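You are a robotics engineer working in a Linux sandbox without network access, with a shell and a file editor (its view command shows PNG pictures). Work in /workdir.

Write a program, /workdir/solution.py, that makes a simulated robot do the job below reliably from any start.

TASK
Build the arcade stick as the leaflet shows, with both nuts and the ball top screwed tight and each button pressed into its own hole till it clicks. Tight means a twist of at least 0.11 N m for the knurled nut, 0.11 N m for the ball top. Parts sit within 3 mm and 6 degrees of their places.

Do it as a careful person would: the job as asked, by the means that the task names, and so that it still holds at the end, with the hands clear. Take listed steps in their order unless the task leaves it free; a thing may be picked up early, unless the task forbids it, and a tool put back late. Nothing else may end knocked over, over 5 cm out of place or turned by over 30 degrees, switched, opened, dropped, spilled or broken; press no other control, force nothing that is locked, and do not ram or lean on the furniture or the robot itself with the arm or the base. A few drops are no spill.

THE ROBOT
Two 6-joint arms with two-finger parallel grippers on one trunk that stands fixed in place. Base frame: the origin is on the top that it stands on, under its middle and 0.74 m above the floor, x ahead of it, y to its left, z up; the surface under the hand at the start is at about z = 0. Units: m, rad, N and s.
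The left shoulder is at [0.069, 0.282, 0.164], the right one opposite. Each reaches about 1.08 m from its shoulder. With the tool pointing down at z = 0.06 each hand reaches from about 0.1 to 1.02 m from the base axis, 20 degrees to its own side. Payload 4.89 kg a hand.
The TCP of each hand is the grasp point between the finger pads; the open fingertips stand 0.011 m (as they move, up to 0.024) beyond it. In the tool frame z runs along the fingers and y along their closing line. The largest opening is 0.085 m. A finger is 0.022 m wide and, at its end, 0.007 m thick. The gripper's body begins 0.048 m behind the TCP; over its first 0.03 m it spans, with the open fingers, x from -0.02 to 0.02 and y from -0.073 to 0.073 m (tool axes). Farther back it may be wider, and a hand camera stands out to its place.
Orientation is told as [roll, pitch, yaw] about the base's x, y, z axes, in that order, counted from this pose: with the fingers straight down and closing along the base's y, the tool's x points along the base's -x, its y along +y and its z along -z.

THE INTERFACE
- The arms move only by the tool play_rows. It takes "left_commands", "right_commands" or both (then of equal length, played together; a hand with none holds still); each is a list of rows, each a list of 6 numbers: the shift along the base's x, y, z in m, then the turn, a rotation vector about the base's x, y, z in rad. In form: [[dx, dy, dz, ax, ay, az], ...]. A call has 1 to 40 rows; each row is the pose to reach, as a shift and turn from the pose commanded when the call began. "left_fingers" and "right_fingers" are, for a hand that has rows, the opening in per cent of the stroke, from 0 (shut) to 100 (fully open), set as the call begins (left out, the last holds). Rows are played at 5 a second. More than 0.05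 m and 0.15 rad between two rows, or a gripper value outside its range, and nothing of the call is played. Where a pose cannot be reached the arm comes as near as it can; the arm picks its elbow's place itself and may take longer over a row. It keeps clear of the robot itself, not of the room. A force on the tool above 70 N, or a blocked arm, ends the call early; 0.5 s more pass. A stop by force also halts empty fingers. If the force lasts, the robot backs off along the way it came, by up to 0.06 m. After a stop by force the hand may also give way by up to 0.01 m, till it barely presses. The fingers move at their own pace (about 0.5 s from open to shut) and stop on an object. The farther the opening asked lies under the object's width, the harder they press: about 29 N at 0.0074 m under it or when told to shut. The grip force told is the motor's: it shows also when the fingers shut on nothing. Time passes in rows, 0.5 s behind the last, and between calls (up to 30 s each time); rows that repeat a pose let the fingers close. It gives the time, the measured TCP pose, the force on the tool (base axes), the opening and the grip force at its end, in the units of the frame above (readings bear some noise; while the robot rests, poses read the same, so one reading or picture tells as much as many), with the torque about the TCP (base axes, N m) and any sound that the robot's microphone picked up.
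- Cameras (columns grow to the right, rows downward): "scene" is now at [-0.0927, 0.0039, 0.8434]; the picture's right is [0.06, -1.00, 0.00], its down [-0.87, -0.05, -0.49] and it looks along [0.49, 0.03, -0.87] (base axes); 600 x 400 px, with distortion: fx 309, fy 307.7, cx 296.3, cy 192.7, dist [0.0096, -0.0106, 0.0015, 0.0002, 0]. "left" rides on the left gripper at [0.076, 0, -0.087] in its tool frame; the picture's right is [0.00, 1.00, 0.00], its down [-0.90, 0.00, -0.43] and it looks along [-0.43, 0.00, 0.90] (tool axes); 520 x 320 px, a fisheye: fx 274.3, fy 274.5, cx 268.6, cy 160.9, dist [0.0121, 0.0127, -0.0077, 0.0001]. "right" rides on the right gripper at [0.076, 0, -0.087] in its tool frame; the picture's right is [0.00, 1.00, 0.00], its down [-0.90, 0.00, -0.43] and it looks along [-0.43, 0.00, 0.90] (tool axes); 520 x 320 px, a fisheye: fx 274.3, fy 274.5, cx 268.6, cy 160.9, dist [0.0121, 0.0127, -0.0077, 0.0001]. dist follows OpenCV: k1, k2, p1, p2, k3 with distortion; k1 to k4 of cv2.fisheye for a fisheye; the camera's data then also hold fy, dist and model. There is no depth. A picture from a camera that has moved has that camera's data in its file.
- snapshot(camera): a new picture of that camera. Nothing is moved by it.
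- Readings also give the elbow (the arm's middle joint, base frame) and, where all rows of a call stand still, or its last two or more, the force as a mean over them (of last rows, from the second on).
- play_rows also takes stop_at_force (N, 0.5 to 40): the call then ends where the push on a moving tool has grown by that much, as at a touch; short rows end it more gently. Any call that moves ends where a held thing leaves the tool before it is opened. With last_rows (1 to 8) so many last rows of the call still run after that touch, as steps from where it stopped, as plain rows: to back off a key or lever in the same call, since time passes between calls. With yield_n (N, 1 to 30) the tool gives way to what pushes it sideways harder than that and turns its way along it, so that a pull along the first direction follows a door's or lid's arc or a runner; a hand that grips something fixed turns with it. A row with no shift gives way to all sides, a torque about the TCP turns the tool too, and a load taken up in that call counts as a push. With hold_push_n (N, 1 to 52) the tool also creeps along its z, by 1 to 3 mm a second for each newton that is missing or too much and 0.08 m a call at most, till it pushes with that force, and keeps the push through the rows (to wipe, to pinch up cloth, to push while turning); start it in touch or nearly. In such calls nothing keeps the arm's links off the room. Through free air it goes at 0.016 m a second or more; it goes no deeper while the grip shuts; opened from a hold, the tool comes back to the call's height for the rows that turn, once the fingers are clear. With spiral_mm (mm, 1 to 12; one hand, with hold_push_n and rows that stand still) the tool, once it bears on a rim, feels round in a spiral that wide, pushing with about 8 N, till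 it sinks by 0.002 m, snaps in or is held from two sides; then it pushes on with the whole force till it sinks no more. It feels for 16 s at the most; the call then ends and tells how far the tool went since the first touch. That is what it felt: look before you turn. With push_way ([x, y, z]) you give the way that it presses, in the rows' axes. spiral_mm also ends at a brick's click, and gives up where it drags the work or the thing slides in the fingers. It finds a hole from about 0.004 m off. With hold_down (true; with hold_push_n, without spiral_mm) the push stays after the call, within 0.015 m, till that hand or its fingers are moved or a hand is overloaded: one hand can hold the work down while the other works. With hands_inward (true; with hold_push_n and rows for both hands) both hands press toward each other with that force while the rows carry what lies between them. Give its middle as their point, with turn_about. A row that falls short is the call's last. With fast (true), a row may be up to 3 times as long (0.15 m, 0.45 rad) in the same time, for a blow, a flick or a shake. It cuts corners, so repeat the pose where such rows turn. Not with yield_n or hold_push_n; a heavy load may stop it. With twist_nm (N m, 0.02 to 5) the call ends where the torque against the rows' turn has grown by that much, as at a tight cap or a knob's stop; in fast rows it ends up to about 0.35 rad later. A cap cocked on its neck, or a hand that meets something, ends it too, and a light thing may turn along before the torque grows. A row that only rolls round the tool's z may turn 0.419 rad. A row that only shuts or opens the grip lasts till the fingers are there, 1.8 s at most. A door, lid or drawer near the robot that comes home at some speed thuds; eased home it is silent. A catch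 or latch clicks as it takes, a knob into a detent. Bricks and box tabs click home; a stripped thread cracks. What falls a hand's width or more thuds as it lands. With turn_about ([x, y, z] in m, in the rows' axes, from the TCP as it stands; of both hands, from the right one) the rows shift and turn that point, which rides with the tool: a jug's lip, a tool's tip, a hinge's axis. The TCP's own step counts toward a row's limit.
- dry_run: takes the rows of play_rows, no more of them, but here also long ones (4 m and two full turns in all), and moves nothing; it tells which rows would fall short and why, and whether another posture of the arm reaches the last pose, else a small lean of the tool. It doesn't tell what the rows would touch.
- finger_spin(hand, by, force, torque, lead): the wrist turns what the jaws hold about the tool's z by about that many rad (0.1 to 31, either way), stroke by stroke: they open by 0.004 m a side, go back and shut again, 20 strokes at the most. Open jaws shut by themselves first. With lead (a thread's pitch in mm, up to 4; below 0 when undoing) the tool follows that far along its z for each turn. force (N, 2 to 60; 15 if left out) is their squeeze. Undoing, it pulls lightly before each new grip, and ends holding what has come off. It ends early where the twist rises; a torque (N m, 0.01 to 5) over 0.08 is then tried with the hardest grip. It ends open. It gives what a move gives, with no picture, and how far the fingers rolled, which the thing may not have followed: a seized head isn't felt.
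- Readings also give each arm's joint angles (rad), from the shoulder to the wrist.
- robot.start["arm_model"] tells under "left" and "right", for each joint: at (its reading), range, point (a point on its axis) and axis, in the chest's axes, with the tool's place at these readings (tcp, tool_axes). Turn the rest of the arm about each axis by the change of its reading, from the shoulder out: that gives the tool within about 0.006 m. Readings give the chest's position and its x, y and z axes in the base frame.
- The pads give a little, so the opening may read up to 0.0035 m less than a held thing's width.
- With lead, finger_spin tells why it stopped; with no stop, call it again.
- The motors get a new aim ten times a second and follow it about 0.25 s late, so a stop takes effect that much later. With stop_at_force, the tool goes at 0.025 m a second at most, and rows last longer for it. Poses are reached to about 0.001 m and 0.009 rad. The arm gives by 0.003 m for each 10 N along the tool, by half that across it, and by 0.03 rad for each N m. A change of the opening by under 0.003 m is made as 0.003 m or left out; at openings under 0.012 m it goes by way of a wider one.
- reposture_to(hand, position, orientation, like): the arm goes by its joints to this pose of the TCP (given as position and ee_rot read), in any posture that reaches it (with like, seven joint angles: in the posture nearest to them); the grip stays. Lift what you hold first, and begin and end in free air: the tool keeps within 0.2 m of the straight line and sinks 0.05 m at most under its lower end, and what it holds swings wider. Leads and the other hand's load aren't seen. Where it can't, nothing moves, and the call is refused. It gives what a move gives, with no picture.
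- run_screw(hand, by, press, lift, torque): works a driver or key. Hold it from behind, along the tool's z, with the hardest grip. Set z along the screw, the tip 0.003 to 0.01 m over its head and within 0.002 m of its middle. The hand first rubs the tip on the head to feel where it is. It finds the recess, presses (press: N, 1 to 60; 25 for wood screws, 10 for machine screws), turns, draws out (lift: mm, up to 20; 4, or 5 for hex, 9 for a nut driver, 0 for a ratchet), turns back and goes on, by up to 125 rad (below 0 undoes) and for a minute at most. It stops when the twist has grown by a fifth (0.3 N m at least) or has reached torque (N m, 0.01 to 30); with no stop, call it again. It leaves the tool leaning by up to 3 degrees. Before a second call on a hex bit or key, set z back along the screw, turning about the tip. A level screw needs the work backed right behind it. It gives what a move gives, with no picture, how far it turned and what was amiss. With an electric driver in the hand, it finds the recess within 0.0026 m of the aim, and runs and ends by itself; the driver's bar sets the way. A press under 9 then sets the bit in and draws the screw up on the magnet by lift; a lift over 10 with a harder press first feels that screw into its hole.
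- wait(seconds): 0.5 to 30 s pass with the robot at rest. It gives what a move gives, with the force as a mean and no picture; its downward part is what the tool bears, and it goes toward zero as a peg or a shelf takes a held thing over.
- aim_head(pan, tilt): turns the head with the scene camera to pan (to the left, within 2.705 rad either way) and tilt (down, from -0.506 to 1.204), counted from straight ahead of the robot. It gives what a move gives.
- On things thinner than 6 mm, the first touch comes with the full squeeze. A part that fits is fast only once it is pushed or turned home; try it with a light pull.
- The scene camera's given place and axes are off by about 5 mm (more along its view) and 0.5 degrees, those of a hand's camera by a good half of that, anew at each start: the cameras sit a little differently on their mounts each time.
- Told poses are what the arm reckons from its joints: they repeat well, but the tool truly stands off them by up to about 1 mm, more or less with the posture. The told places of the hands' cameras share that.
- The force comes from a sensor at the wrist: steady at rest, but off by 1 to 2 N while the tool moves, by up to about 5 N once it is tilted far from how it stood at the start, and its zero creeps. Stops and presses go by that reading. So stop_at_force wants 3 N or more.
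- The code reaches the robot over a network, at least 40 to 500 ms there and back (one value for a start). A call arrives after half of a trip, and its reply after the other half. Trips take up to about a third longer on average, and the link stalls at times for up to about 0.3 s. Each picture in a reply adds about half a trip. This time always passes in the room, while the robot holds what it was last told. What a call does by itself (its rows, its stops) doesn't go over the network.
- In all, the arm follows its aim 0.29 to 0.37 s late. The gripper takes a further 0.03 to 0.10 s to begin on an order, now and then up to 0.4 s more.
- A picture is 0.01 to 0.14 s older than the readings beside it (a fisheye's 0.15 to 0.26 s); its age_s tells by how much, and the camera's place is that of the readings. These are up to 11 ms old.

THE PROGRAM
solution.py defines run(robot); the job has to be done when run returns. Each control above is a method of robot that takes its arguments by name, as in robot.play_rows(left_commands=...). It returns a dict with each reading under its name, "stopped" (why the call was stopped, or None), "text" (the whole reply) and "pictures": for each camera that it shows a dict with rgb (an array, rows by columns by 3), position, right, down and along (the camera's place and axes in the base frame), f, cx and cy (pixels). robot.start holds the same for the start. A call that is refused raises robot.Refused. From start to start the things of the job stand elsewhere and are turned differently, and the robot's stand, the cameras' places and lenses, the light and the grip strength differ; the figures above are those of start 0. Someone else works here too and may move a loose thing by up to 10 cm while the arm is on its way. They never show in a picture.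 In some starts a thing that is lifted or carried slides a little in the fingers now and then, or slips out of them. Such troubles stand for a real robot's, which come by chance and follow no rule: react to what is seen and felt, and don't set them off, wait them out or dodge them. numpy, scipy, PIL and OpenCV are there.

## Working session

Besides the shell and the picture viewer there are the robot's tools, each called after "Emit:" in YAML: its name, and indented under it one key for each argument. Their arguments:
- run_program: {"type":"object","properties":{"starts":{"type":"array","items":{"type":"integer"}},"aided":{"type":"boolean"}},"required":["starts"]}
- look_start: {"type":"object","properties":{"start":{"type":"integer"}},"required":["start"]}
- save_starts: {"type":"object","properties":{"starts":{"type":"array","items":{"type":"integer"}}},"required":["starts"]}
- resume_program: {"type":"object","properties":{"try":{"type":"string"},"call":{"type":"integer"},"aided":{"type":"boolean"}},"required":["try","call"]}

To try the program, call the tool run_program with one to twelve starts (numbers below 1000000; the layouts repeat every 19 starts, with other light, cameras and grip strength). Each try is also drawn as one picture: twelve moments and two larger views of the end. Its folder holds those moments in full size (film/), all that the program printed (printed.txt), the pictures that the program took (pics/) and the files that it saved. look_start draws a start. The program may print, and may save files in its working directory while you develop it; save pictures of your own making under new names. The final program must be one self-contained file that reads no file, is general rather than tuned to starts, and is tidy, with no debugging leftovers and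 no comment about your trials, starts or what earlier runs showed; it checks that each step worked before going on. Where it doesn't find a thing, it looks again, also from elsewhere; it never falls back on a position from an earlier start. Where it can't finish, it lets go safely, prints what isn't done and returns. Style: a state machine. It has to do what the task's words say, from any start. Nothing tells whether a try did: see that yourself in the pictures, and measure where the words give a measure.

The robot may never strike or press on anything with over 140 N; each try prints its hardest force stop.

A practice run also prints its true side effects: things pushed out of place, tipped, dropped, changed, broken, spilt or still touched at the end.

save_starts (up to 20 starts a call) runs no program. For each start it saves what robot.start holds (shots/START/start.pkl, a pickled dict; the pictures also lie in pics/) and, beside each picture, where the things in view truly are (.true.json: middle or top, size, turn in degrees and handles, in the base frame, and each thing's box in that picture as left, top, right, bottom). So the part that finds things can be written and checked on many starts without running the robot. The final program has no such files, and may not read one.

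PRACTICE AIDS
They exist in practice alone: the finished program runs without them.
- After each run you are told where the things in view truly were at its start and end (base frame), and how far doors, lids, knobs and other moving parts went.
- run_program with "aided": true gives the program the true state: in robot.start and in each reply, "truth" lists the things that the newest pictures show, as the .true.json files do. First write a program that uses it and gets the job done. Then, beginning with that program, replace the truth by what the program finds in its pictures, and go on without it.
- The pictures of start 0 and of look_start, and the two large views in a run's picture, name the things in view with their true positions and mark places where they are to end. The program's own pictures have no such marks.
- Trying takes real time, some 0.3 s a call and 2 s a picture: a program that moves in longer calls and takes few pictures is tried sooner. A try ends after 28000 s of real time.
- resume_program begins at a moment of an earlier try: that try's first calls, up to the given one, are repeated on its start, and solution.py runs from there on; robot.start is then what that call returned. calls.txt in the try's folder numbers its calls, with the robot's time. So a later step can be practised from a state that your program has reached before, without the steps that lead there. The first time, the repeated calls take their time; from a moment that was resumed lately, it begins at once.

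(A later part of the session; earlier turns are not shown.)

Emit:
run_program:
  starts: [20040,20006,20012,20068,20101,20110,20014,20023,20041,20107,20093,20088]

```text
start 20040: the program ran to its end; ended at 1373 s after 590 calls; force stops 0; side effects: none; picture: runs/038_start20040/film.png
truly, at the start (base frame, m): arcade stick case middle [0.37, 0.0, 0.034], turned -90.0 degrees; lever unit middle [0.42, 0.2, 0.041], turned -90.0 degrees; shaft cover middle [0.237, 0.284, 0.02], turned 130.0 degrees; dust washer middle [0.38, 0.3, 0.018], turned -90.0 degrees; knurled nut middle [0.3, 0.185, 0.012], turned -90.0 degrees; knurled nut middle [0.226, 0.418, 0.007], turned -10.0 degrees; ball top middle [0.483, 0.359, 0.027], turned 127.0 degrees; small start button middle [0.482, -0.161, 0.019], turned 21.0 degrees; green arcade button middle [0.406, -0.305, 0.019], turned -153.0 degrees; yellow arcade button middle [0.375, -0.202, 0.019], turned -104.0 degrees; red arcade button middle [0.241, -0.245, 0.019], turned -69.0 degrees; white arcade button middle [0.244, -0.426, 0.014], turned 32.0 degrees; blue arcade button middle [0.268, -0.189, 0.019], turned 19.0 degrees; orange arcade button middle [0.494, -0.292, 0.019], turned -171.0 degrees; microfibre cloth middle [0.453, 0.472, 0.019], its own corners [[0.443, 0.539, 0.001], [0.343, 0.473, 0.01], [0.379, 0.451, 0.049], [0.596, 0.472, 0.001]], 28% lying open; arcade stick leaflet middle [0.625, 0.0, 0.133], turned -90.0 degrees
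truly, at the end (base frame, m): arcade stick case middle [0.368, 0.002, 0.034], turned -89.0 degrees; lever unit middle [0.359, 0.064, 0.059], turned -89.0 degrees; shaft cover middle [0.359, 0.064, 0.071], turned 126.0 degrees; dust washer middle [0.359, 0.064, 0.057], turned -98.0 degrees; knurled nut middle [0.319, 0.063, 0.062], turned -53.0 degrees; knurled nut middle [0.399, 0.064, 0.062], turned -15.0 degrees; ball top middle [0.359, 0.064, 0.104], turned -178.0 degrees; small start button middle [0.426, 0.007, 0.047], turned 41.0 degrees; green arcade button middle [0.376, -0.02, 0.047], turned -98.0 degrees; yellow arcade button middle [0.389, -0.057, 0.047], turned -83.0 degrees; red arcade button middle [0.385, -0.094, 0.047], turned -49.0 degrees; white arcade button middle [0.337, -0.021, 0.047], turned 71.0 degrees; blue arcade button middle [0.35, -0.057, 0.047], turned 29.0 degrees; orange arcade button middle [0.347, -0.094, 0.047], turned -139.0 degrees; microfibre cloth middle [0.453, 0.472, 0.019], its own corners [[0.443, 0.539, 0.001], [0.343, 0.473, 0.01], [0.379, 0.451, 0.049], [0.596, 0.472, 0.001]], 28% lying open; grey job tray middle [0.37, 0.0, 0.011], turned -90.0 degrees
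The arcade stick is built.

start 20006: the program ran to its end; ended at 1890 s after 923 calls; force stops 0; side effects: none; picture: runs/038_start20006/film.png
truly, at the start (base frame, m): arcade stick case middle [0.32, -0.1, 0.034], turned -90.0 degrees; lever unit middle [0.335, 0.101, 0.041], turned -31.0 degrees; shaft cover middle [0.206, 0.249, 0.02], turned -90.0 degrees; dust washer middle [0.33, 0.2, 0.018], turned -90.0 degrees; ball top middle [0.43, 0.226, 0.021], turned 8.0 degrees; small start button middle [0.436, -0.227, 0.019], turned -151.0 degrees; green arcade button middle [0.397, -0.429, 0.019], turned 143.0 degrees; yellow arcade button middle [0.32, -0.285, 0.019], turned -90.0 degrees; blue arcade button middle [0.245, -0.285, 0.019], turned -90.0 degrees; orange arcade button middle [0.343, -0.43, 0.019], turned 85.0 degrees; arcade stick leaflet middle [0.575, -0.1, 0.133], turned -90.0 degrees
truly, at the end (base frame, m): arcade stick case middle [0.319, -0.099, 0.034], turned -90.0 degrees; lever unit middle [0.31, -0.037, 0.059], turned -90.0 degrees; shaft cover middle [0.311, -0.037, 0.071], turned -83.0 degrees; dust washer middle [0.31, -0.038, 0.057], turned -82.0 degrees; knurled nut middle [0.351, -0.037, 0.062], turned 95.0 degrees; knurled nut middle [0.271, -0.037, 0.062], turned -9.0 degrees; ball top middle [0.31, -0.037, 0.104], turned -46.0 degrees; small start button middle [0.377, -0.095, 0.047], turned -128.0 degrees; green arcade button middle [0.327, -0.121, 0.047], turned -157.0 degrees; yellow arcade button middle [0.34, -0.158, 0.047], turned -60.0 degrees; red arcade button middle [0.336, -0.195, 0.047], turned -69.0 degrees; white arcade button middle [0.288, -0.121, 0.047], turned -173.0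 degrees; blue arcade button middle [0.301, -0.158, 0.047], turned -65.0 degrees; orange arcade button middle [0.297, -0.195, 0.047], turned 130.0 degrees; microfibre cloth middle [0.403, 0.372, 0.019], its own corners [[0.393, 0.439, 0.001], [0.293, 0.373, 0.01], [0.329, 0.351, 0.049], [0.546, 0.372, 0.001]], 28% lying open; arcade stick leaflet middle [0.575, -0.1, 0.133], turned -90.0 degrees
pick: the fingers closed to 0.0 mm on the white button
The arcade stick is built.

start 20012: the program ran to its end; ended at 2086 s after 986 calls; force stops 0; side effects: none; picture: runs/038_start20012/film.png
truly, at the start (base frame, m): arcade stick case middle [0.37, -0.05, 0.034], turned -90.0 degrees; lever unit middle [0.42, 0.15, 0.041], turned -90.0 degrees; shaft cover middle [0.273, 0.291, 0.02], turned -169.0 degrees; dust washer middle [0.38, 0.25, 0.018], turned -90.0 degrees; knurled nut middle [0.237, 0.165, 0.012], turned -48.0 degrees; knurled nut middle [0.252, 0.253, 0.012], turned -93.0 degrees; ball top middle [0.568, 0.3, 0.017], turned 46.0 degrees; small start button middle [0.418, -0.237, 0.019], turned -172.0 degrees; green arcade button middle [0.491, -0.315, 0.019], turned 51.0 degrees; yellow arcade button middle [0.37, -0.235, 0.019], turned -90.0 degrees; red arcade button middle [0.285, -0.312, 0.019], turned 87.0 degrees; white arcade button middle [0.302, -0.459, 0.014], turned 39.0 degrees; blue arcade button middle [0.157, -0.245, 0.014], turned -114.0 degrees; orange arcade button middle [0.412, -0.386, 0.019], turned -32.0 degrees; arcade stick leaflet middle [0.625, -0.05, 0.133], turned -90.0 degrees; microfibre cloth middle [0.453, 0.422, 0.019], its own corners [[0.443, 0.489, 0.001], [0.343, 0.423, 0.01], [0.379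, 0.402, 0.049], [0.596, 0.422, 0.001]], 28% lying open
truly, at the end (base frame, m): arcade stick case middle [0.369, -0.05, 0.034], turned -89.0 degrees; lever unit middle [0.359, 0.012, 0.059], turned -89.0 degrees; shaft cover middle [0.359, 0.012, 0.071], turned -93.0 degrees; dust washer middle [0.359, 0.012, 0.057], turned -89.0 degrees; knurled nut middle [0.319, 0.011, 0.062], turned -54.0 degrees; knurled nut middle [0.399, 0.012, 0.062], turned -105.0 degrees; ball top middle [0.359, 0.012, 0.104], turned -134.0 degrees; small start button middle [0.426, -0.045, 0.047], turned -142.0 degrees; green arcade button middle [0.377, -0.072, 0.047], turned 91.0 degrees; yellow arcade button middle [0.39, -0.109, 0.047], turned -64.0 degrees; red arcade button middle [0.386, -0.146, 0.047], turned 114.0 degrees; white arcade button middle [0.338, -0.073, 0.047], turned 109.0 degrees; blue arcade button middle [0.351, -0.109, 0.047], turned -103.0 degrees; orange arcade button middle [0.347, -0.146, 0.047], turned 24.0 degrees; microfibre cloth middle [0.453, 0.422, 0.019], its own corners [[0.443, 0.489, 0.001], [0.343, 0.423, 0.01], [0.379, 0.402, 0.049], [0.596, 0.422, 0.001]], 28% lying open; grey job tray middle [0.37, -0.05, 0.011], turned -90.0 degrees
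carry: the left arm stopped short (stopped in row 5 (left hand): the held thing left the t
pick: the fingers closed to 0.0 mm on the shaft cover
The arcade stick is built.

start 20068: the program ran to its end; ended at 1875 s after 906 calls; force stops 0; side effects: none; picture: runs/038_start20068/film.png
truly, at the start (base frame, m): arcade stick case middle [0.362, -0.098, 0.034], turned -177.0 degrees; lever unit middle [0.42, 0.1, 0.041], turned -90.0 degrees; shaft cover middle [0.255, 0.194, 0.02], turned 167.0 degrees; dust washer middle [0.38, 0.2, 0.018], turned -90.0 degrees; knurled nut middle [0.279, 0.086, 0.012], turned -55.0 degrees; knurled nut middle [0.233, 0.126, 0.012], turned 57.0 degrees; ball top middle [0.367, 0.337, 0.017], turned 5.0 degrees; small start button middle [0.473, -0.271, 0.019], turned 141.0 degrees; green arcade button middle [0.474, -0.333, 0.019], turned -16.0 degrees; yellow arcade button middle [0.419, -0.269, 0.019], turned 9.0 degrees; red arcade button middle [0.253, -0.347, 0.019], turned 24.0 degrees; white arcade button middle [0.315, -0.531, 0.014], turned -54.0 degrees; blue arcade button middle [0.269, -0.287, 0.019], turned 23.0 degrees; orange arcade button middle [0.473, -0.401, 0.019], turned -154.0 degrees; arcade stick leaflet middle [0.625, -0.1, 0.133], turned -90.0 degrees; microfibre cloth middle [0.453, 0.372, 0.019], its own corners [[0.443, 0.439, 0.001], [0.343, 0.375, 0.011], [0.379, 0.353, 0.048], [0.596, 0.372, 0.001]], 28% lying open
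truly, at the end (base frame, m): arcade stick case middle [0.361, -0.096, 0.034], turned -176.0 degrees; lever unit middle [0.422, -0.083, 0.059], turned -176.0 degrees; shaft cover middle [0.422, -0.084, 0.071], turned 98.0 degrees; dust washer middle [0.421, -0.084, 0.057], turned -156.0 degrees; knurled nut middle [0.419, -0.043, 0.062], turned -131.0 degrees; knurled nut middle [0.425, -0.123, 0.062], turned -63.0 degrees; ball top middle [0.422, -0.083, 0.104], turned -35.0 degrees; small start button middle [0.369, -0.153, 0.047], turned 167.0 degrees; green arcade button middle [0.339, -0.105, 0.047], turned 13.0 degrees; yellow arcade button middle [0.303, -0.12, 0.047], turned 29.0 degrees; red arcade button middle [0.266, -0.119, 0.047], turned 79.0 degrees; white arcade button middle [0.337, -0.066, 0.047], turned 28.0 degrees; blue arcade button middle [0.301, -0.081, 0.047], turned 53.0 degrees; orange arcade button middle [0.263, -0.08, 0.047], turned -99.0 degrees; microfibre cloth middle [0.453, 0.372, 0.019], its own corners [[0.443, 0.439, 0.001], [0.342, 0.375, 0.011], [0.379, 0.352, 0.048], [0.596, 0.372, 0.001]], 28% lying open; grey job tray middle [0.37, -0.1, 0.011], turned -90.0 degrees
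pick: the left arm stopped short (stopped in row 4 (left hand): the held thing left the to
carry: the knurled nut has slid in the fingers
set_down: the knurled nut left the fingers
pick: the knurled nut left the fingers
pick: the left arm stopped short (stopped in row 4 (left hand): the held thing left the to
The arcade stick is built.

start 20101: the program ran to its end; ended at 1846 s after 831 calls; force stops 0; side effects: none; picture: runs/038_start20101/film.png
truly, at the start (base frame, m): arcade stick case middle [0.32, -0.1, 0.034], turned -90.0 degrees; lever unit middle [0.335, 0.101, 0.041], turned -31.0 degrees; shaft cover middle [0.206, 0.249, 0.02], turned -90.0 degrees; dust washer middle [0.33, 0.2, 0.018], turned -90.0 degrees; knurled nut middle [0.201, 0.101, 0.012], turned 69.0 degrees; knurled nut middle [0.191, 0.162, 0.012], turned -20.0 degrees; ball top middle [0.43, 0.226, 0.021], turned 8.0 degrees; small start button middle [0.436, -0.227, 0.019], turned -151.0 degrees; green arcade button middle [0.397, -0.429, 0.019], turned 143.0 degrees; yellow arcade button middle [0.32, -0.285, 0.019], turned -90.0 degrees; red arcade button middle [0.202, -0.338, 0.019], turned -46.0 degrees; white arcade button middle [0.15, -0.51, 0.014], turned 150.0 degrees; blue arcade button middle [0.245, -0.285, 0.019], turned -90.0 degrees; orange arcade button middle [0.343, -0.43, 0.019], turned 85.0 degrees; arcade stick leaflet middle [0.575, -0.1, 0.133], turned -90.0 degrees; microfibre cloth middle [0.403, 0.372, 0.019], its own corners [[0.393, 0.439, 0.001], [0.293, 0.373, 0.01], [0.329, 0.351, 0.049], [0.546, 0.372, 0.001]], 28% lying open
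truly, at the end (base frame, m): arcade stick case middle [0.319, -0.097, 0.034], turned -89.0 degrees; lever unit middle [0.31, -0.035, 0.059], turned -89.0 degrees; shaft cover middle [0.309, -0.035, 0.071], turned -106.0 degrees; dust washer middle [0.309, -0.035, 0.057], turned -90.0 degrees; knurled nut middle [0.27, -0.036, 0.062], turned 166.0 degrees; knurled nut middle [0.35, -0.035, 0.062], turned -10.0 degrees; ball top middle [0.31, -0.035, 0.104], turned 52.0 degrees; small start button middle [0.376, -0.092, 0.047], turned -142.0 degrees; green arcade button middle [0.327, -0.119, 0.047], turned -156.0 degrees; yellow arcade button middle [0.339, -0.156, 0.047], turned -60.0 degrees; red arcade button middle [0.336, -0.193, 0.047], turned -65.0 degrees; white arcade button middle [0.288, -0.12, 0.047], turned -164.0 degrees; blue arcade button middle [0.3, -0.156, 0.047], turned -55.0 degrees; orange arcade button middle [0.297, -0.193, 0.047], turned 130.0 degrees; microfibre cloth middle [0.403, 0.372, 0.019], its own corners [[0.393, 0.439, 0.001], [0.293, 0.373, 0.01], [0.329, 0.351, 0.049], [0.546, 0.372, 0.001]], 28% lying open; arcade stick leaflet middle [0.575, -0.1, 0.133], turned -90.0 degrees
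pick: something is in the left hand's way
search: the shaft cover is nowhere to be seen
The arcade stick is built.

start 20110: the program ran to its end; ended at 1431 s after 633 calls; force stops 0; side effects: none; picture: runs/038_start20110/film.png
truly, at the start (base frame, m): arcade stick case middle [0.32, -0.05, 0.034], turned -90.0 degrees; lever unit middle [0.323, 0.167, 0.041], turned 0.0 degrees; shaft cover middle [0.16, 0.297, 0.015], turned -144.0 degrees; dust washer middle [0.33, 0.25, 0.018], turned -90.0 degrees; knurled nut middle [0.25, 0.135, 0.012], turned -90.0 degrees; knurled nut middle [0.267, 0.292, 0.012], turned 180.0 degrees; ball top middle [0.44, 0.274, 0.021], turned -27.0 degrees; small start button middle [0.412, -0.27, 0.019], turned 100.0 degrees; green arcade button middle [0.413, -0.32, 0.019], turned -84.0 degrees; yellow arcade button middle [0.412, -0.216, 0.019], turned 173.0 degrees; red arcade button middle [0.245, -0.299, 0.019], turned -90.0 degrees; white arcade button middle [0.245, -0.363, 0.019], turned -90.0 degrees; blue arcade button middle [0.214, -0.24, 0.019], turned 160.0 degrees; orange arcade button middle [0.343, -0.332, 0.019], turned -72.0 degrees; arcade stick leaflet middle [0.575, -0.05, 0.133], turned -90.0 degrees; microfibre cloth middle [0.403, 0.422, 0.019], its own corners [[0.393, 0.489, 0.001], [0.293, 0.423, 0.01], [0.329, 0.401, 0.049], [0.546, 0.422, 0.001]], 28% lying open
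truly, at the end (base frame, m): arcade stick case middle [0.317, -0.048, 0.034], turned -89.0 degrees; lever unit middle [0.308, 0.014, 0.059], turned 91.0 degrees; shaft cover middle [0.308, 0.013, 0.071], turned -91.0 degrees; dust washer middle [0.307, 0.013, 0.057], turned -89.0 degrees; knurled nut middle [0.348, 0.015, 0.062], turned -54.0 degrees; knurled nut middle [0.268, 0.013, 0.062], turned -122.0 degrees; ball top middle [0.308, 0.014, 0.104], turned -21.0 degrees; small start button middle [0.375, -0.043, 0.047], turned 131.0 degrees; green arcade button middle [0.326, -0.07, 0.047], turned -4.0 degrees; yellow arcade button middle [0.339, -0.107, 0.047], turned 153.0 degrees; red arcade button middle [0.335, -0.144, 0.047], turned -55.0 degrees; white arcade button middle [0.287, -0.071, 0.047], turned -21.0 degrees; blue arcade button middle [0.3, -0.108, 0.047], turned -180.0 degrees; orange arcade button middle [0.296, -0.145, 0.047], turned -32.0 degrees; microfibre cloth middle [0.403, 0.422, 0.019], its own corners [[0.393, 0.489, 0.001], [0.293, 0.423, 0.01], [0.329, 0.401, 0.049], [0.546, 0.422, 0.001]], 28% lying open; grey job tray middle [0.32, -0.05, 0.011], turned -90.0 degrees
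The arcade stick is built.

start 20014: the program ran to its end; ended at 1333 s after 583 calls; force stops 0; side effects: none; picture: runs/038_start20014/film.png
truly, at the start (base frame, m): arcade stick case middle [0.37, 0.0, 0.034], turned -90.0 degrees; lever unit middle [0.469, 0.218, 0.041], turned 176.0 degrees; shaft cover middle [0.262, 0.296, 0.02], turned 123.0 degrees; dust washer middle [0.38, 0.3, 0.018], turned -90.0 degrees; knurled nut middle [0.164, 0.196, 0.007], turned -105.0 degrees; knurled nut middle [0.309, 0.224, 0.012], turned -76.0 degrees; ball top middle [0.478, 0.341, 0.021], turned 23.0 degrees; small start button middle [0.485, -0.19, 0.019], turned -114.0 degrees; green arcade button middle [0.343, -0.34, 0.019], turned -84.0 degrees; yellow arcade button middle [0.498, -0.099, 0.019], turned 0.0 degrees; red arcade button middle [0.269, -0.247, 0.019], turned -169.0 degrees; white arcade button middle [0.204, -0.385, 0.014], turned 67.0 degrees; blue arcade button middle [0.295, -0.185, 0.019], turned -90.0 degrees; orange arcade button middle [0.415, -0.282, 0.019], turned -39.0 degrees; microfibre cloth middle [0.453, 0.472, 0.019], its own corners [[0.443, 0.539, 0.001], [0.343, 0.473, 0.01], [0.379, 0.451, 0.049], [0.596, 0.472, 0.001]], 28% lying open; arcade stick leaflet middle [0.625, 0.0, 0.133], turned -90.0 degrees
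truly, at the end (base frame, m): arcade stick case middle [0.368, 0.001, 0.034], turned -89.0 degrees; lever unit middle [0.359, 0.063, 0.059], turned 91.0 degrees; shaft cover middle [0.359, 0.062, 0.071], turned 114.0 degrees; dust washer middle [0.36, 0.062, 0.057], turned -100.0 degrees; knurled nut middle [0.319, 0.063, 0.062], turned -88.0 degrees; knurled nut middle [0.399, 0.064, 0.062], turned -81.0 degrees; ball top middle [0.359, 0.063, 0.104], turned -63.0 degrees; small start button middle [0.426, 0.006, 0.047], turned -97.0 degrees; green arcade button middle [0.377, -0.021, 0.047], turned -66.0 degrees; yellow arcade button middle [0.389, -0.057, 0.047], turned 10.0 degrees; red arcade button middle [0.386, -0.094, 0.047], turned -150.0 degrees; white arcade button middle [0.338, -0.021, 0.047], turned 117.0 degrees; blue arcade button middle [0.35, -0.058, 0.047], turned -80.0 degrees; orange arcade button middle [0.347, -0.095, 0.047], turned -8.0 degrees; microfibre cloth middle [0.453, 0.472, 0.019], its own corners [[0.443, 0.539, 0.001], [0.343, 0.473, 0.01], [0.379, 0.451, 0.049], [0.596, 0.472, 0.001]], 28% lying open; grey job tray middle [0.37, 0.0, 0.011], turned -90.0 degrees
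pick: the fingers closed to 0.0 mm on the green button
The arcade stick is built.

start 20023: the program ran to its end; ended at 1819 s after 1021 calls; force stops 0; side effects: none; picture: runs/038_start20023/film.png
truly, at the start (base frame, m): arcade stick case middle [0.391, -0.032, 0.034], turned -97.0 degrees; lever unit middle [0.343, 0.17, 0.041], turned -81.0 degrees; shaft cover middle [0.265, 0.198, 0.02], turned 166.0 degrees; dust washer middle [0.379, 0.249, 0.018], turned -91.0 degrees; knurled nut middle [0.248, 0.145, 0.012], turned 179.0 degrees; knurled nut middle [0.284, 0.345, 0.007], turned 73.0 degrees; ball top middle [0.448, 0.232, 0.021], turned -136.0 degrees; small start button middle [0.474, -0.267, 0.019], turned -180.0 degrees; green arcade button middle [0.464, -0.365, 0.019], turned -153.0 degrees; yellow arcade button middle [0.385, -0.227, 0.019], turned 71.0 degrees; red arcade button middle [0.269, -0.329, 0.019], turned -104.0 degrees; white arcade button middle [0.287, -0.389, 0.019], turned 173.0 degrees; blue arcade button middle [0.277, -0.242, 0.019], turned 157.0 degrees; orange arcade button middle [0.353, -0.369, 0.019], turned -116.0 degrees; arcade stick leaflet middle [0.625, -0.05, 0.133], turned -90.0 degrees; grey job tray middle [0.366, -0.051, 0.011], turned -91.0 degrees
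truly, at the end (base frame, m): arcade stick case middle [0.389, -0.03, 0.034], turned -96.0 degrees; lever unit middle [0.387, 0.032, 0.059], turned -96.0 degrees; shaft cover middle [0.387, 0.032, 0.071], turned 177.0 degrees; dust washer middle [0.386, 0.032, 0.057], turned -97.0 degrees; knurled nut middle [0.347, 0.036, 0.062], turned -23.0 degrees; knurled nut middle [0.427, 0.028, 0.062], turned 41.0 degrees; ball top middle [0.387, 0.032, 0.104], turned -177.0 degrees; small start button middle [0.447, -0.032, 0.047], turned -150.0 degrees; green arcade button middle [0.395, -0.053, 0.047], turned -112.0 degrees; yellow arcade button middle [0.403, -0.091, 0.047], turned 91.0 degrees; red arcade button middle [0.395, -0.127, 0.047], turned -74.0 degrees; white arcade button middle [0.287, -0.389, 0.019], turned 173.0 degrees; blue arcade button middle [0.277, -0.242, 0.019], turned 157.0 degrees; orange arcade button middle [0.356, -0.123, 0.047], turned -67.0 degrees; microfibre cloth middle [0.453, 0.422, 0.019], its own corners [[0.443, 0.489, 0.001], [0.343, 0.423, 0.01], [0.379, 0.401, 0.049], [0.596, 0.422, 0.001]], 28% lying open; grey job tray middle [0.366, -0.051, 0.011], turned -91.0 degrees
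pick: the left arm stopped short (stopped in row 4 (left hand): the held thing left the to
missing: the orange button is not in its place
search: the orange button is nowhere to be seen
search: the orange button is nowhere to be seen
search: the orange button is nowhere to be seen
Not done: orange button, blue button, white button

start 20041: the program ran to its end; ended at 1457 s after 718 calls; force stops 0; side effects: none; picture: runs/038_start20041/film.png
truly, at the start (base frame, m): arcade stick case middle [0.37, -0.05, 0.034], turned -90.0 degrees; lever unit middle [0.438, 0.14, 0.041], turned 89.0 degrees; shaft cover middle [0.146, 0.237, 0.015], turned -99.0 degrees; dust washer middle [0.38, 0.25, 0.018], turned -90.0 degrees; knurled nut middle [0.3, 0.135, 0.012], turned -90.0 degrees; knurled nut middle [0.245, 0.297, 0.012], turned 50.0 degrees; ball top middle [0.5, 0.233, 0.022], turned -27.0 degrees; small start button middle [0.448, -0.265, 0.019], turned -90.0 degrees; green arcade button middle [0.496, -0.35, 0.019], turned -169.0 degrees; yellow arcade button middle [0.415, -0.22, 0.019], turned -98.0 degrees; red arcade button middle [0.189, -0.328, 0.014], turned 147.0 degrees; white arcade button middle [0.248, -0.379, 0.019], turned -7.0 degrees; blue arcade button middle [0.262, -0.248, 0.019], turned 35.0 degrees; orange arcade button middle [0.332, -0.298, 0.019], turned -114.0 degrees; arcade stick leaflet middle [0.625, -0.05, 0.133], turned -90.0 degrees; microfibre cloth middle [0.453, 0.422, 0.019], its own corners [[0.443, 0.489, 0.001], [0.343, 0.423, 0.01], [0.379, 0.402, 0.049], [0.596, 0.422, 0.001]], 28% lying open
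truly, at the end (base frame, m): arcade stick case middle [0.368, -0.048, 0.034], turned -89.0 degrees; lever unit middle [0.358, 0.014, 0.059], turned 91.0 degrees; shaft cover middle [0.358, 0.014, 0.071], turned -85.0 degrees; dust washer middle [0.358, 0.014, 0.057], turned -89.0 degrees; knurled nut middle [0.399, 0.015, 0.062], turned -77.0 degrees; knurled nut middle [0.319, 0.013, 0.062], turned 115.0 degrees; ball top middle [0.358, 0.014, 0.104], turned 46.0 degrees; small start button middle [0.426, -0.042, 0.047], turned -60.0 degrees; green arcade button middle [0.376, -0.069, 0.047], turned -129.0 degrees; yellow arcade button middle [0.389, -0.106, 0.047], turned -43.0 degrees; red arcade button middle [0.386, -0.143, 0.047], turned 177.0 degrees; white arcade button middle [0.337, -0.07, 0.047], turned 26.0 degrees; blue arcade button middle [0.35, -0.107, 0.047], turned 55.0 degrees; orange arcade button middle [0.347, -0.144, 0.047], turned -89.0 degrees; microfibre cloth middle [0.453, 0.422, 0.019], its own corners [[0.443, 0.489, 0.001], [0.343, 0.423, 0.01], [0.379, 0.402, 0.049], [0.596, 0.422, 0.001]], 28% lying open; grey job tray middle [0.37, -0.05, 0.011], turned -90.0 degrees
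pick: the fingers closed to 0.0 mm on the knurled nut
The arcade stick is built.

start 20107: the program ran to its end; ended at 1351 s after 618 calls; force stops 0; side effects: none; picture: runs/038_start20107/film.png
truly, at the start (base frame, m): arcade stick case middle [0.37, -0.05, 0.034], turned -90.0 degrees; lever unit middle [0.42, 0.15, 0.041], turned -90.0 degrees; shaft cover middle [0.273, 0.291, 0.02], turned -169.0 degrees; dust washer middle [0.38, 0.25, 0.018], turned -90.0 degrees; knurled nut middle [0.237, 0.165, 0.012], turned -48.0 degrees; knurled nut middle [0.252, 0.253, 0.012], turned -93.0 degrees; ball top middle [0.568, 0.3, 0.017], turned 46.0 degrees; small start button middle [0.418, -0.237, 0.019], turned -172.0 degrees; green arcade button middle [0.491, -0.315, 0.019], turned 51.0 degrees; yellow arcade button middle [0.37, -0.235, 0.019], turned -90.0 degrees; red arcade button middle [0.285, -0.312, 0.019], turned 87.0 degrees; white arcade button middle [0.302, -0.459, 0.014], turned 39.0 degrees; blue arcade button middle [0.157, -0.245, 0.014], turned -114.0 degrees; orange arcade button middle [0.412, -0.386, 0.019], turned -32.0 degrees; arcade stick leaflet middle [0.625, -0.05, 0.133], turned -90.0 degrees; microfibre cloth middle [0.453, 0.422, 0.019], its own corners [[0.443, 0.489, 0.001], [0.343, 0.423, 0.01], [0.379, 0.401, 0.049], [0.596, 0.422, 0.001]], 28% lying open
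truly, at the end (base frame, m): arcade stick case middle [0.369, -0.048, 0.034], turned -89.0 degrees; lever unit middle [0.359, 0.014, 0.059], turned -89.0 degrees; shaft cover middle [0.359, 0.014, 0.071], turned -170.0 degrees; dust washer middle [0.359, 0.015, 0.057], turned -89.0 degrees; knurled nut middle [0.4, 0.014, 0.062], turned -52.0 degrees; knurled nut middle [0.32, 0.013, 0.062], turned -98.0 degrees; ball top middle [0.359, 0.014, 0.104], turned -49.0 degrees; small start button middle [0.427, -0.044, 0.047], turned -142.0 degrees; green arcade button middle [0.377, -0.07, 0.047], turned 91.0 degrees; yellow arcade button middle [0.389, -0.107, 0.047], turned -70.0 degrees; red arcade button middle [0.386, -0.144, 0.047], turned 116.0 degrees; white arcade button middle [0.338, -0.071, 0.047], turned 119.0 degrees; blue arcade button middle [0.35, -0.108, 0.047], turned -105.0 degrees; orange arcade button middle [0.347, -0.145, 0.047], turned 17.0 degrees; microfibre cloth middle [0.453, 0.422, 0.019], its own corners [[0.443, 0.489, 0.001], [0.343, 0.423, 0.01], [0.379, 0.401, 0.049], [0.596, 0.422, 0.001]], 28% lying open; grey job tray middle [0.37, -0.05, 0.011], turned -90.0 degrees
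The arcade stick is built.

start 20093: the program ran to its end; ended at 1799 s after 734 calls; force stops 0; side effects: none; picture: runs/038_start20093/film.png
truly, at the start (base frame, m): arcade stick case middle [0.37, -0.05, 0.034], turned -90.0 degrees; lever unit middle [0.42, 0.15, 0.041], turned -90.0 degrees; shaft cover middle [0.304, 0.293, 0.02], turned 167.0 degrees; dust washer middle [0.38, 0.25, 0.018], turned -90.0 degrees; knurled nut middle [0.209, 0.152, 0.007], turned 124.0 degrees; knurled nut middle [0.252, 0.268, 0.012], turned 101.0 degrees; ball top middle [0.594, 0.339, 0.017], turned -68.0 degrees; small start button middle [0.321, -0.216, 0.019], turned 89.0 degrees; green arcade button middle [0.452, -0.328, 0.019], turned 48.0 degrees; yellow arcade button middle [0.48, -0.216, 0.019], turned -61.0 degrees; red arcade button middle [0.276, -0.303, 0.019], turned 159.0 degrees; white arcade button middle [0.316, -0.477, 0.014], turned 32.0 degrees; blue arcade button middle [0.269, -0.23, 0.019], turned -137.0 degrees; orange arcade button middle [0.387, -0.324, 0.019], turned 72.0 degrees; microfibre cloth middle [0.453, 0.422, 0.019], its own corners [[0.443, 0.489, 0.001], [0.343, 0.423, 0.01], [0.379, 0.402, 0.049], [0.596, 0.422, 0.001]], 28% lying open; arcade stick leaflet middle [0.625, -0.05, 0.133], turned -90.0 degrees
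truly, at the end (base frame, m): arcade stick case middle [0.369, -0.047, 0.034], turned -89.0 degrees; lever unit middle [0.36, 0.014, 0.059], turned -89.0 degrees; shaft cover middle [0.36, 0.014, 0.071], turned 180.0 degrees; dust washer middle [0.361, 0.014, 0.057], turned -91.0 degrees; knurled nut middle [0.4, 0.015, 0.062], turned 123.0 degrees; knurled nut middle [0.32, 0.014, 0.062], turned 81.0 degrees; ball top middle [0.36, 0.014, 0.104], turned -47.0 degrees; small start button middle [0.427, -0.043, 0.047], turned 59.0 degrees; green arcade button middle [0.377, -0.069, 0.047], turned 74.0 degrees; yellow arcade button middle [0.39, -0.106, 0.047], turned -40.0 degrees; red arcade button middle [0.386, -0.143, 0.047], turned -171.0 degrees; white arcade button middle [0.338, -0.07, 0.047], turned 52.0 degrees; blue arcade button middle [0.351, -0.107, 0.047], turned -117.0 degrees; orange arcade button middle [0.347, -0.144, 0.047], turned 112.0 degrees; microfibre cloth middle [0.453, 0.422, 0.019], its own corners [[0.443, 0.489, 0.001], [0.343, 0.423, 0.01], [0.379, 0.402, 0.049], [0.596, 0.422, 0.001]], 28% lying open; grey job tray middle [0.37, -0.05, 0.011], turned -90.0 degrees
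pick: the fingers closed to 0.0 mm on the white button
The arcade stick is built.

start 20088: the program ran to its end; ended at 1453 s after 616 calls; force stops 0; side effects: none; picture: runs/038_start20088/film.png
truly, at the start (base frame, m): arcade stick case middle [0.37, -0.05, 0.034], turned -90.0 degrees; lever unit middle [0.42, 0.15, 0.041], turned -90.0 degrees; shaft cover middle [0.273, 0.291, 0.02], turned -169.0 degrees; dust washer middle [0.38, 0.25, 0.018], turned -90.0 degrees; knurled nut middle [0.237, 0.165, 0.012], turned -48.0 degrees; knurled nut middle [0.252, 0.253, 0.012], turned -93.0 degrees; ball top middle [0.568, 0.3, 0.017], turned 46.0 degrees; small start button middle [0.418, -0.237, 0.019], turned -172.0 degrees; green arcade button middle [0.491, -0.315, 0.019], turned 51.0 degrees; yellow arcade button middle [0.37, -0.235, 0.019], turned -90.0 degrees; red arcade button middle [0.285, -0.312, 0.019], turned 87.0 degrees; white arcade button middle [0.302, -0.459, 0.014], turned 39.0 degrees; blue arcade button middle [0.157, -0.245, 0.014], turned -114.0 degrees; orange arcade button middle [0.412, -0.386, 0.019], turned -32.0 degrees; arcade stick leaflet middle [0.625, -0.05, 0.133], turned -90.0 degrees; microfibre cloth middle [0.453, 0.422, 0.019], its own corners [[0.443, 0.489, 0.001], [0.343, 0.423, 0.01], [0.379, 0.402, 0.049], [0.596, 0.422, 0.001]], 28% lying open
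truly, at the end (base frame, m): arcade stick case middle [0.368, -0.048, 0.034], turned -89.0 degrees; lever unit middle [0.36, 0.014, 0.059], turned -89.0 degrees; shaft cover middle [0.36, 0.014, 0.071], turned -169.0 degrees; dust washer middle [0.36, 0.014, 0.057], turned -89.0 degrees; knurled nut middle [0.399, 0.014, 0.062], turned -56.0 degrees; knurled nut middle [0.319, 0.013, 0.062], turned -100.0 degrees; ball top middle [0.36, 0.014, 0.104], turned -40.0 degrees; small start button middle [0.426, -0.043, 0.047], turned -142.0 degrees; green arcade button middle [0.376, -0.07, 0.047], turned 91.0 degrees; yellow arcade button middle [0.389, -0.107, 0.047], turned -71.0 degrees; red arcade button middle [0.385, -0.144, 0.047], turned 118.0 degrees; white arcade button middle [0.337, -0.071, 0.047], turned 119.0 degrees; blue arcade button middle [0.35, -0.108, 0.047], turned -103.0 degrees; orange arcade button middle [0.346, -0.145, 0.047], turned 18.0 degrees; microfibre cloth middle [0.453, 0.422, 0.019], its own corners [[0.443, 0.489, 0.001], [0.343, 0.423, 0.01], [0.379, 0.402, 0.049], [0.596, 0.422, 0.001]], 28% lying open; grey job tray middle [0.37, -0.05, 0.011], turned -90.0 degrees
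The arcade stick is built.
```

```bash
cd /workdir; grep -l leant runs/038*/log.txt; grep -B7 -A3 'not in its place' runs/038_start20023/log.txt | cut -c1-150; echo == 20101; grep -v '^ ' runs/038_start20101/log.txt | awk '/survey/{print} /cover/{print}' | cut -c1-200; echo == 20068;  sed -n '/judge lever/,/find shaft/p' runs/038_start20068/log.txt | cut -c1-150
```

```text
542 t1224 p100 c1 pick w 32.9 tilt 0 held [ -0.   -0.  -27.7]
545 t1227 p101 c0 carry w 32.9 dx -0.5 orange button [ -0.5  -0.  -27.7] ax [  0   0 100] s0.34
550 t1234 p101 c0 insert z 86.4
    row 10 (right hand): touch z 86.4 w 0.0 F [-0.1  0.2  0.8]
    heard: snap z 85.2 w 0.0 F [-2.4 -3.2 16.2]
561 t1250 p101 c0 press 
576 t1275 p105 c0 verify missing
576 t1275 p105 c0 missing TROUBLE  the orange button is not in its place
614 p117 refuted orange button [ 353.1 -116.7   70.8] ax [ 85 -50  16] s0.46
686 t1407 p140 c0 search TROUBLE  the orange button is nowhere to be seen
698 p143 refuted orange button [ 356.2 -121.8   66. ] ax [   0    0 -100] s0.62
== 20101
31 t51 p9 c6 survey tray [ 319.9 -100.7    0. ] gre0.79 ora0.88 sha0.38 sta0.91 yel0.90 bal0.71 blu0.89 red0.90 whi0.60 sta0.47 whi0.48 whi0.46
62 t103 p18 c6 survey tray [319.6 -99.4   0. ] gre0.79 ora0.88 sha0.44 sta0.92 yel0.66 bal0.71 blu0.78 red0.90 whi0.60 sta0.47 whi0.48 whi0.46 bal0.90 dus0.68 lev0.91 red0.73 sha0.43 whi0.33 whi0.46 d
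223 p47 refuted shaft cover [207.9 254.6  15.2] ax [  0   0 100] s0.59
239 p52 refuted shaft cover [411.5 204.4  20.4] ax [  0   0 100] s0.49
302 p72 refuted shaft cover [ 440.1 -234.8   11.3] ax [ 99 -14   0] s0.49
330 p81 refuted shaft cover [ 391.6 -451.4   17.6] ax [100   0   0] s0.46
343 t869 p85 c0 search TROUBLE  the shaft cover is nowhere to be seen
352 t883 p87 c3 find shaft cover [206.2 248.9  20.4] ax [  0   0 100] s0.44
375 t928 p91 c6 find shaft cover [304.5 107.9  20.4] ax [  0   0 100] s0.88
384 t947 p92 c0 carry w 13.3 dx 0.2 shaft cover [  0.1   0.  -26. ] ax [  0   0 100] s0.63
394 t966 p93 c0 verify judge shaft cover [311.2 -34.6  71.5] ax [  0   0 100] s0.79 off [ 0.1 -0.5  0.8] turned 0
== 20068
123 t189 p30 c0 verify judge lever unit [421.2 -85.6  55.5] ax [  0   0 100] s0.69 off [-0.7  0.1  0. ] turned 0
133 t201 p33 c5 find knurled nut [278.   86.1  11.4] ax [  0   0 100] s0.78
139 t215 p33 c1 pick w 16.4 tilt 0 held [ -0.4  -0.  -21.3]
142 t218 p34 c0 carry w 16.4 dx -3.2 knurled nut [ -3.6   0.  -21.3] ax [  0   0 100] s0.54 SLID
    row 5 (left hand): the held thing left the tool z 42.9 w 0.0 F [0.3 0.3 0.3]
147 t230 p35 c3 set_down TROUBLE  the knurled nut left the fingers
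161 t248 p39 c5 find knurled nut [232.6 126.   11.4] ax [  0   0 100] s0.74
167 t264 p39 c1 pick w 16.4 tilt 17 held [  1.1   0.  -22.9]
    row 11 (left hand): touch z 33.7 w 16.4 F [ 0.7 -0.4  0.3]
174 t279 p40 c1 set_down at [395.8  69.9  11.5] tilt 17
184 t290 p43 c5 find knurled nut [395.5  69.7  11.4] ax [  0   0 100] s0.76
    row 3 (left hand): the held thing left the tool z 41.5 w 0.0 F [0.6 0.5 0.2]
189 t302 p43 c1 pick TROUBLE  the knurled nut left the fingers
203 t320 p47 c5 find knurled nut [319.8 115.5  11.4] ax [  0   0 100] s0.83
209 t334 p47 c1 pick w 15.5 tilt 0 held [ -0.8   0.  -21.5]
212 t337 p48 c0 carry w 15.5 dx 0.8 knurled nut [ -0.    0.  -21.5] ax [  0   0 100] s0.50
    row 7 (left hand): touch z 89.1 w 15.2 F [-0.2  0.6 -0.2]
    the left: [0.0006, 0.0008, 0.0001]; row 5 (left hand): sank/held z 88.4 w 15.2 F [0.1 0.3 0.6]
218 t349 p48 c0 insert z 88.4
    [] rolled 17.453 z 85.7 w 24.5 F [ 0.2  0.7 -0.1]
    [] rolled 18.85 z 81.7 w 24.5 F [0.4 0.2 0.6]
    ['stopped: the twist at the wrist rose to the torque asked for'] rolled 2.059 z 83.6 w 24.8 F [-0.2 -0.1  0.3]
226 t508 p49 c0 verify judge knurled nut [419.  -45.1  62.4] ax [  0   0 100] s0.82 off [ 0.2 -0.4  0.7] turned 38
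236 t520 p52 c5 find knurled nut [395.   69.7  11.4] ax [  0   0 100] s0.73
242 t534 p52 c1 pick w 15.5 tilt 0 held [ -0.7   0.  -21.2]
245 t538 p53 c0 carry w 15.5 dx 0.9 knurled nut [  0.2   0.  -21.2] ax [  0   0 100] s0.60
    row 8 (left hand): touch z 87.8 w 15.5 F [0.1 0.3 0.4]
248 t543 p53 c0 insert z 87.8
    [] rolled 17.628 z 83.8 w 24.5 F [0.2 0.4 0.1]
    [] rolled 18.85 z 83.0 w 24.5 F [-0.3 -0.3  0.3]
    ['stopped: the twist at the wrist rose to the torque asked for'] rolled 1.431 z 82.9 w 24.8 F [-0.1  0.2  0.1]
256 t700 p54 c0 verify judge knurled nut [ 423.4 -124.6   62. ] ax [  0   0 100] s0.83 off [ 0.  -0.1  0.4] turned 38
266 t712 p57 c4 find shaft cover [254.3 194.1  20.4] ax [  0   0 100] s0.73
```

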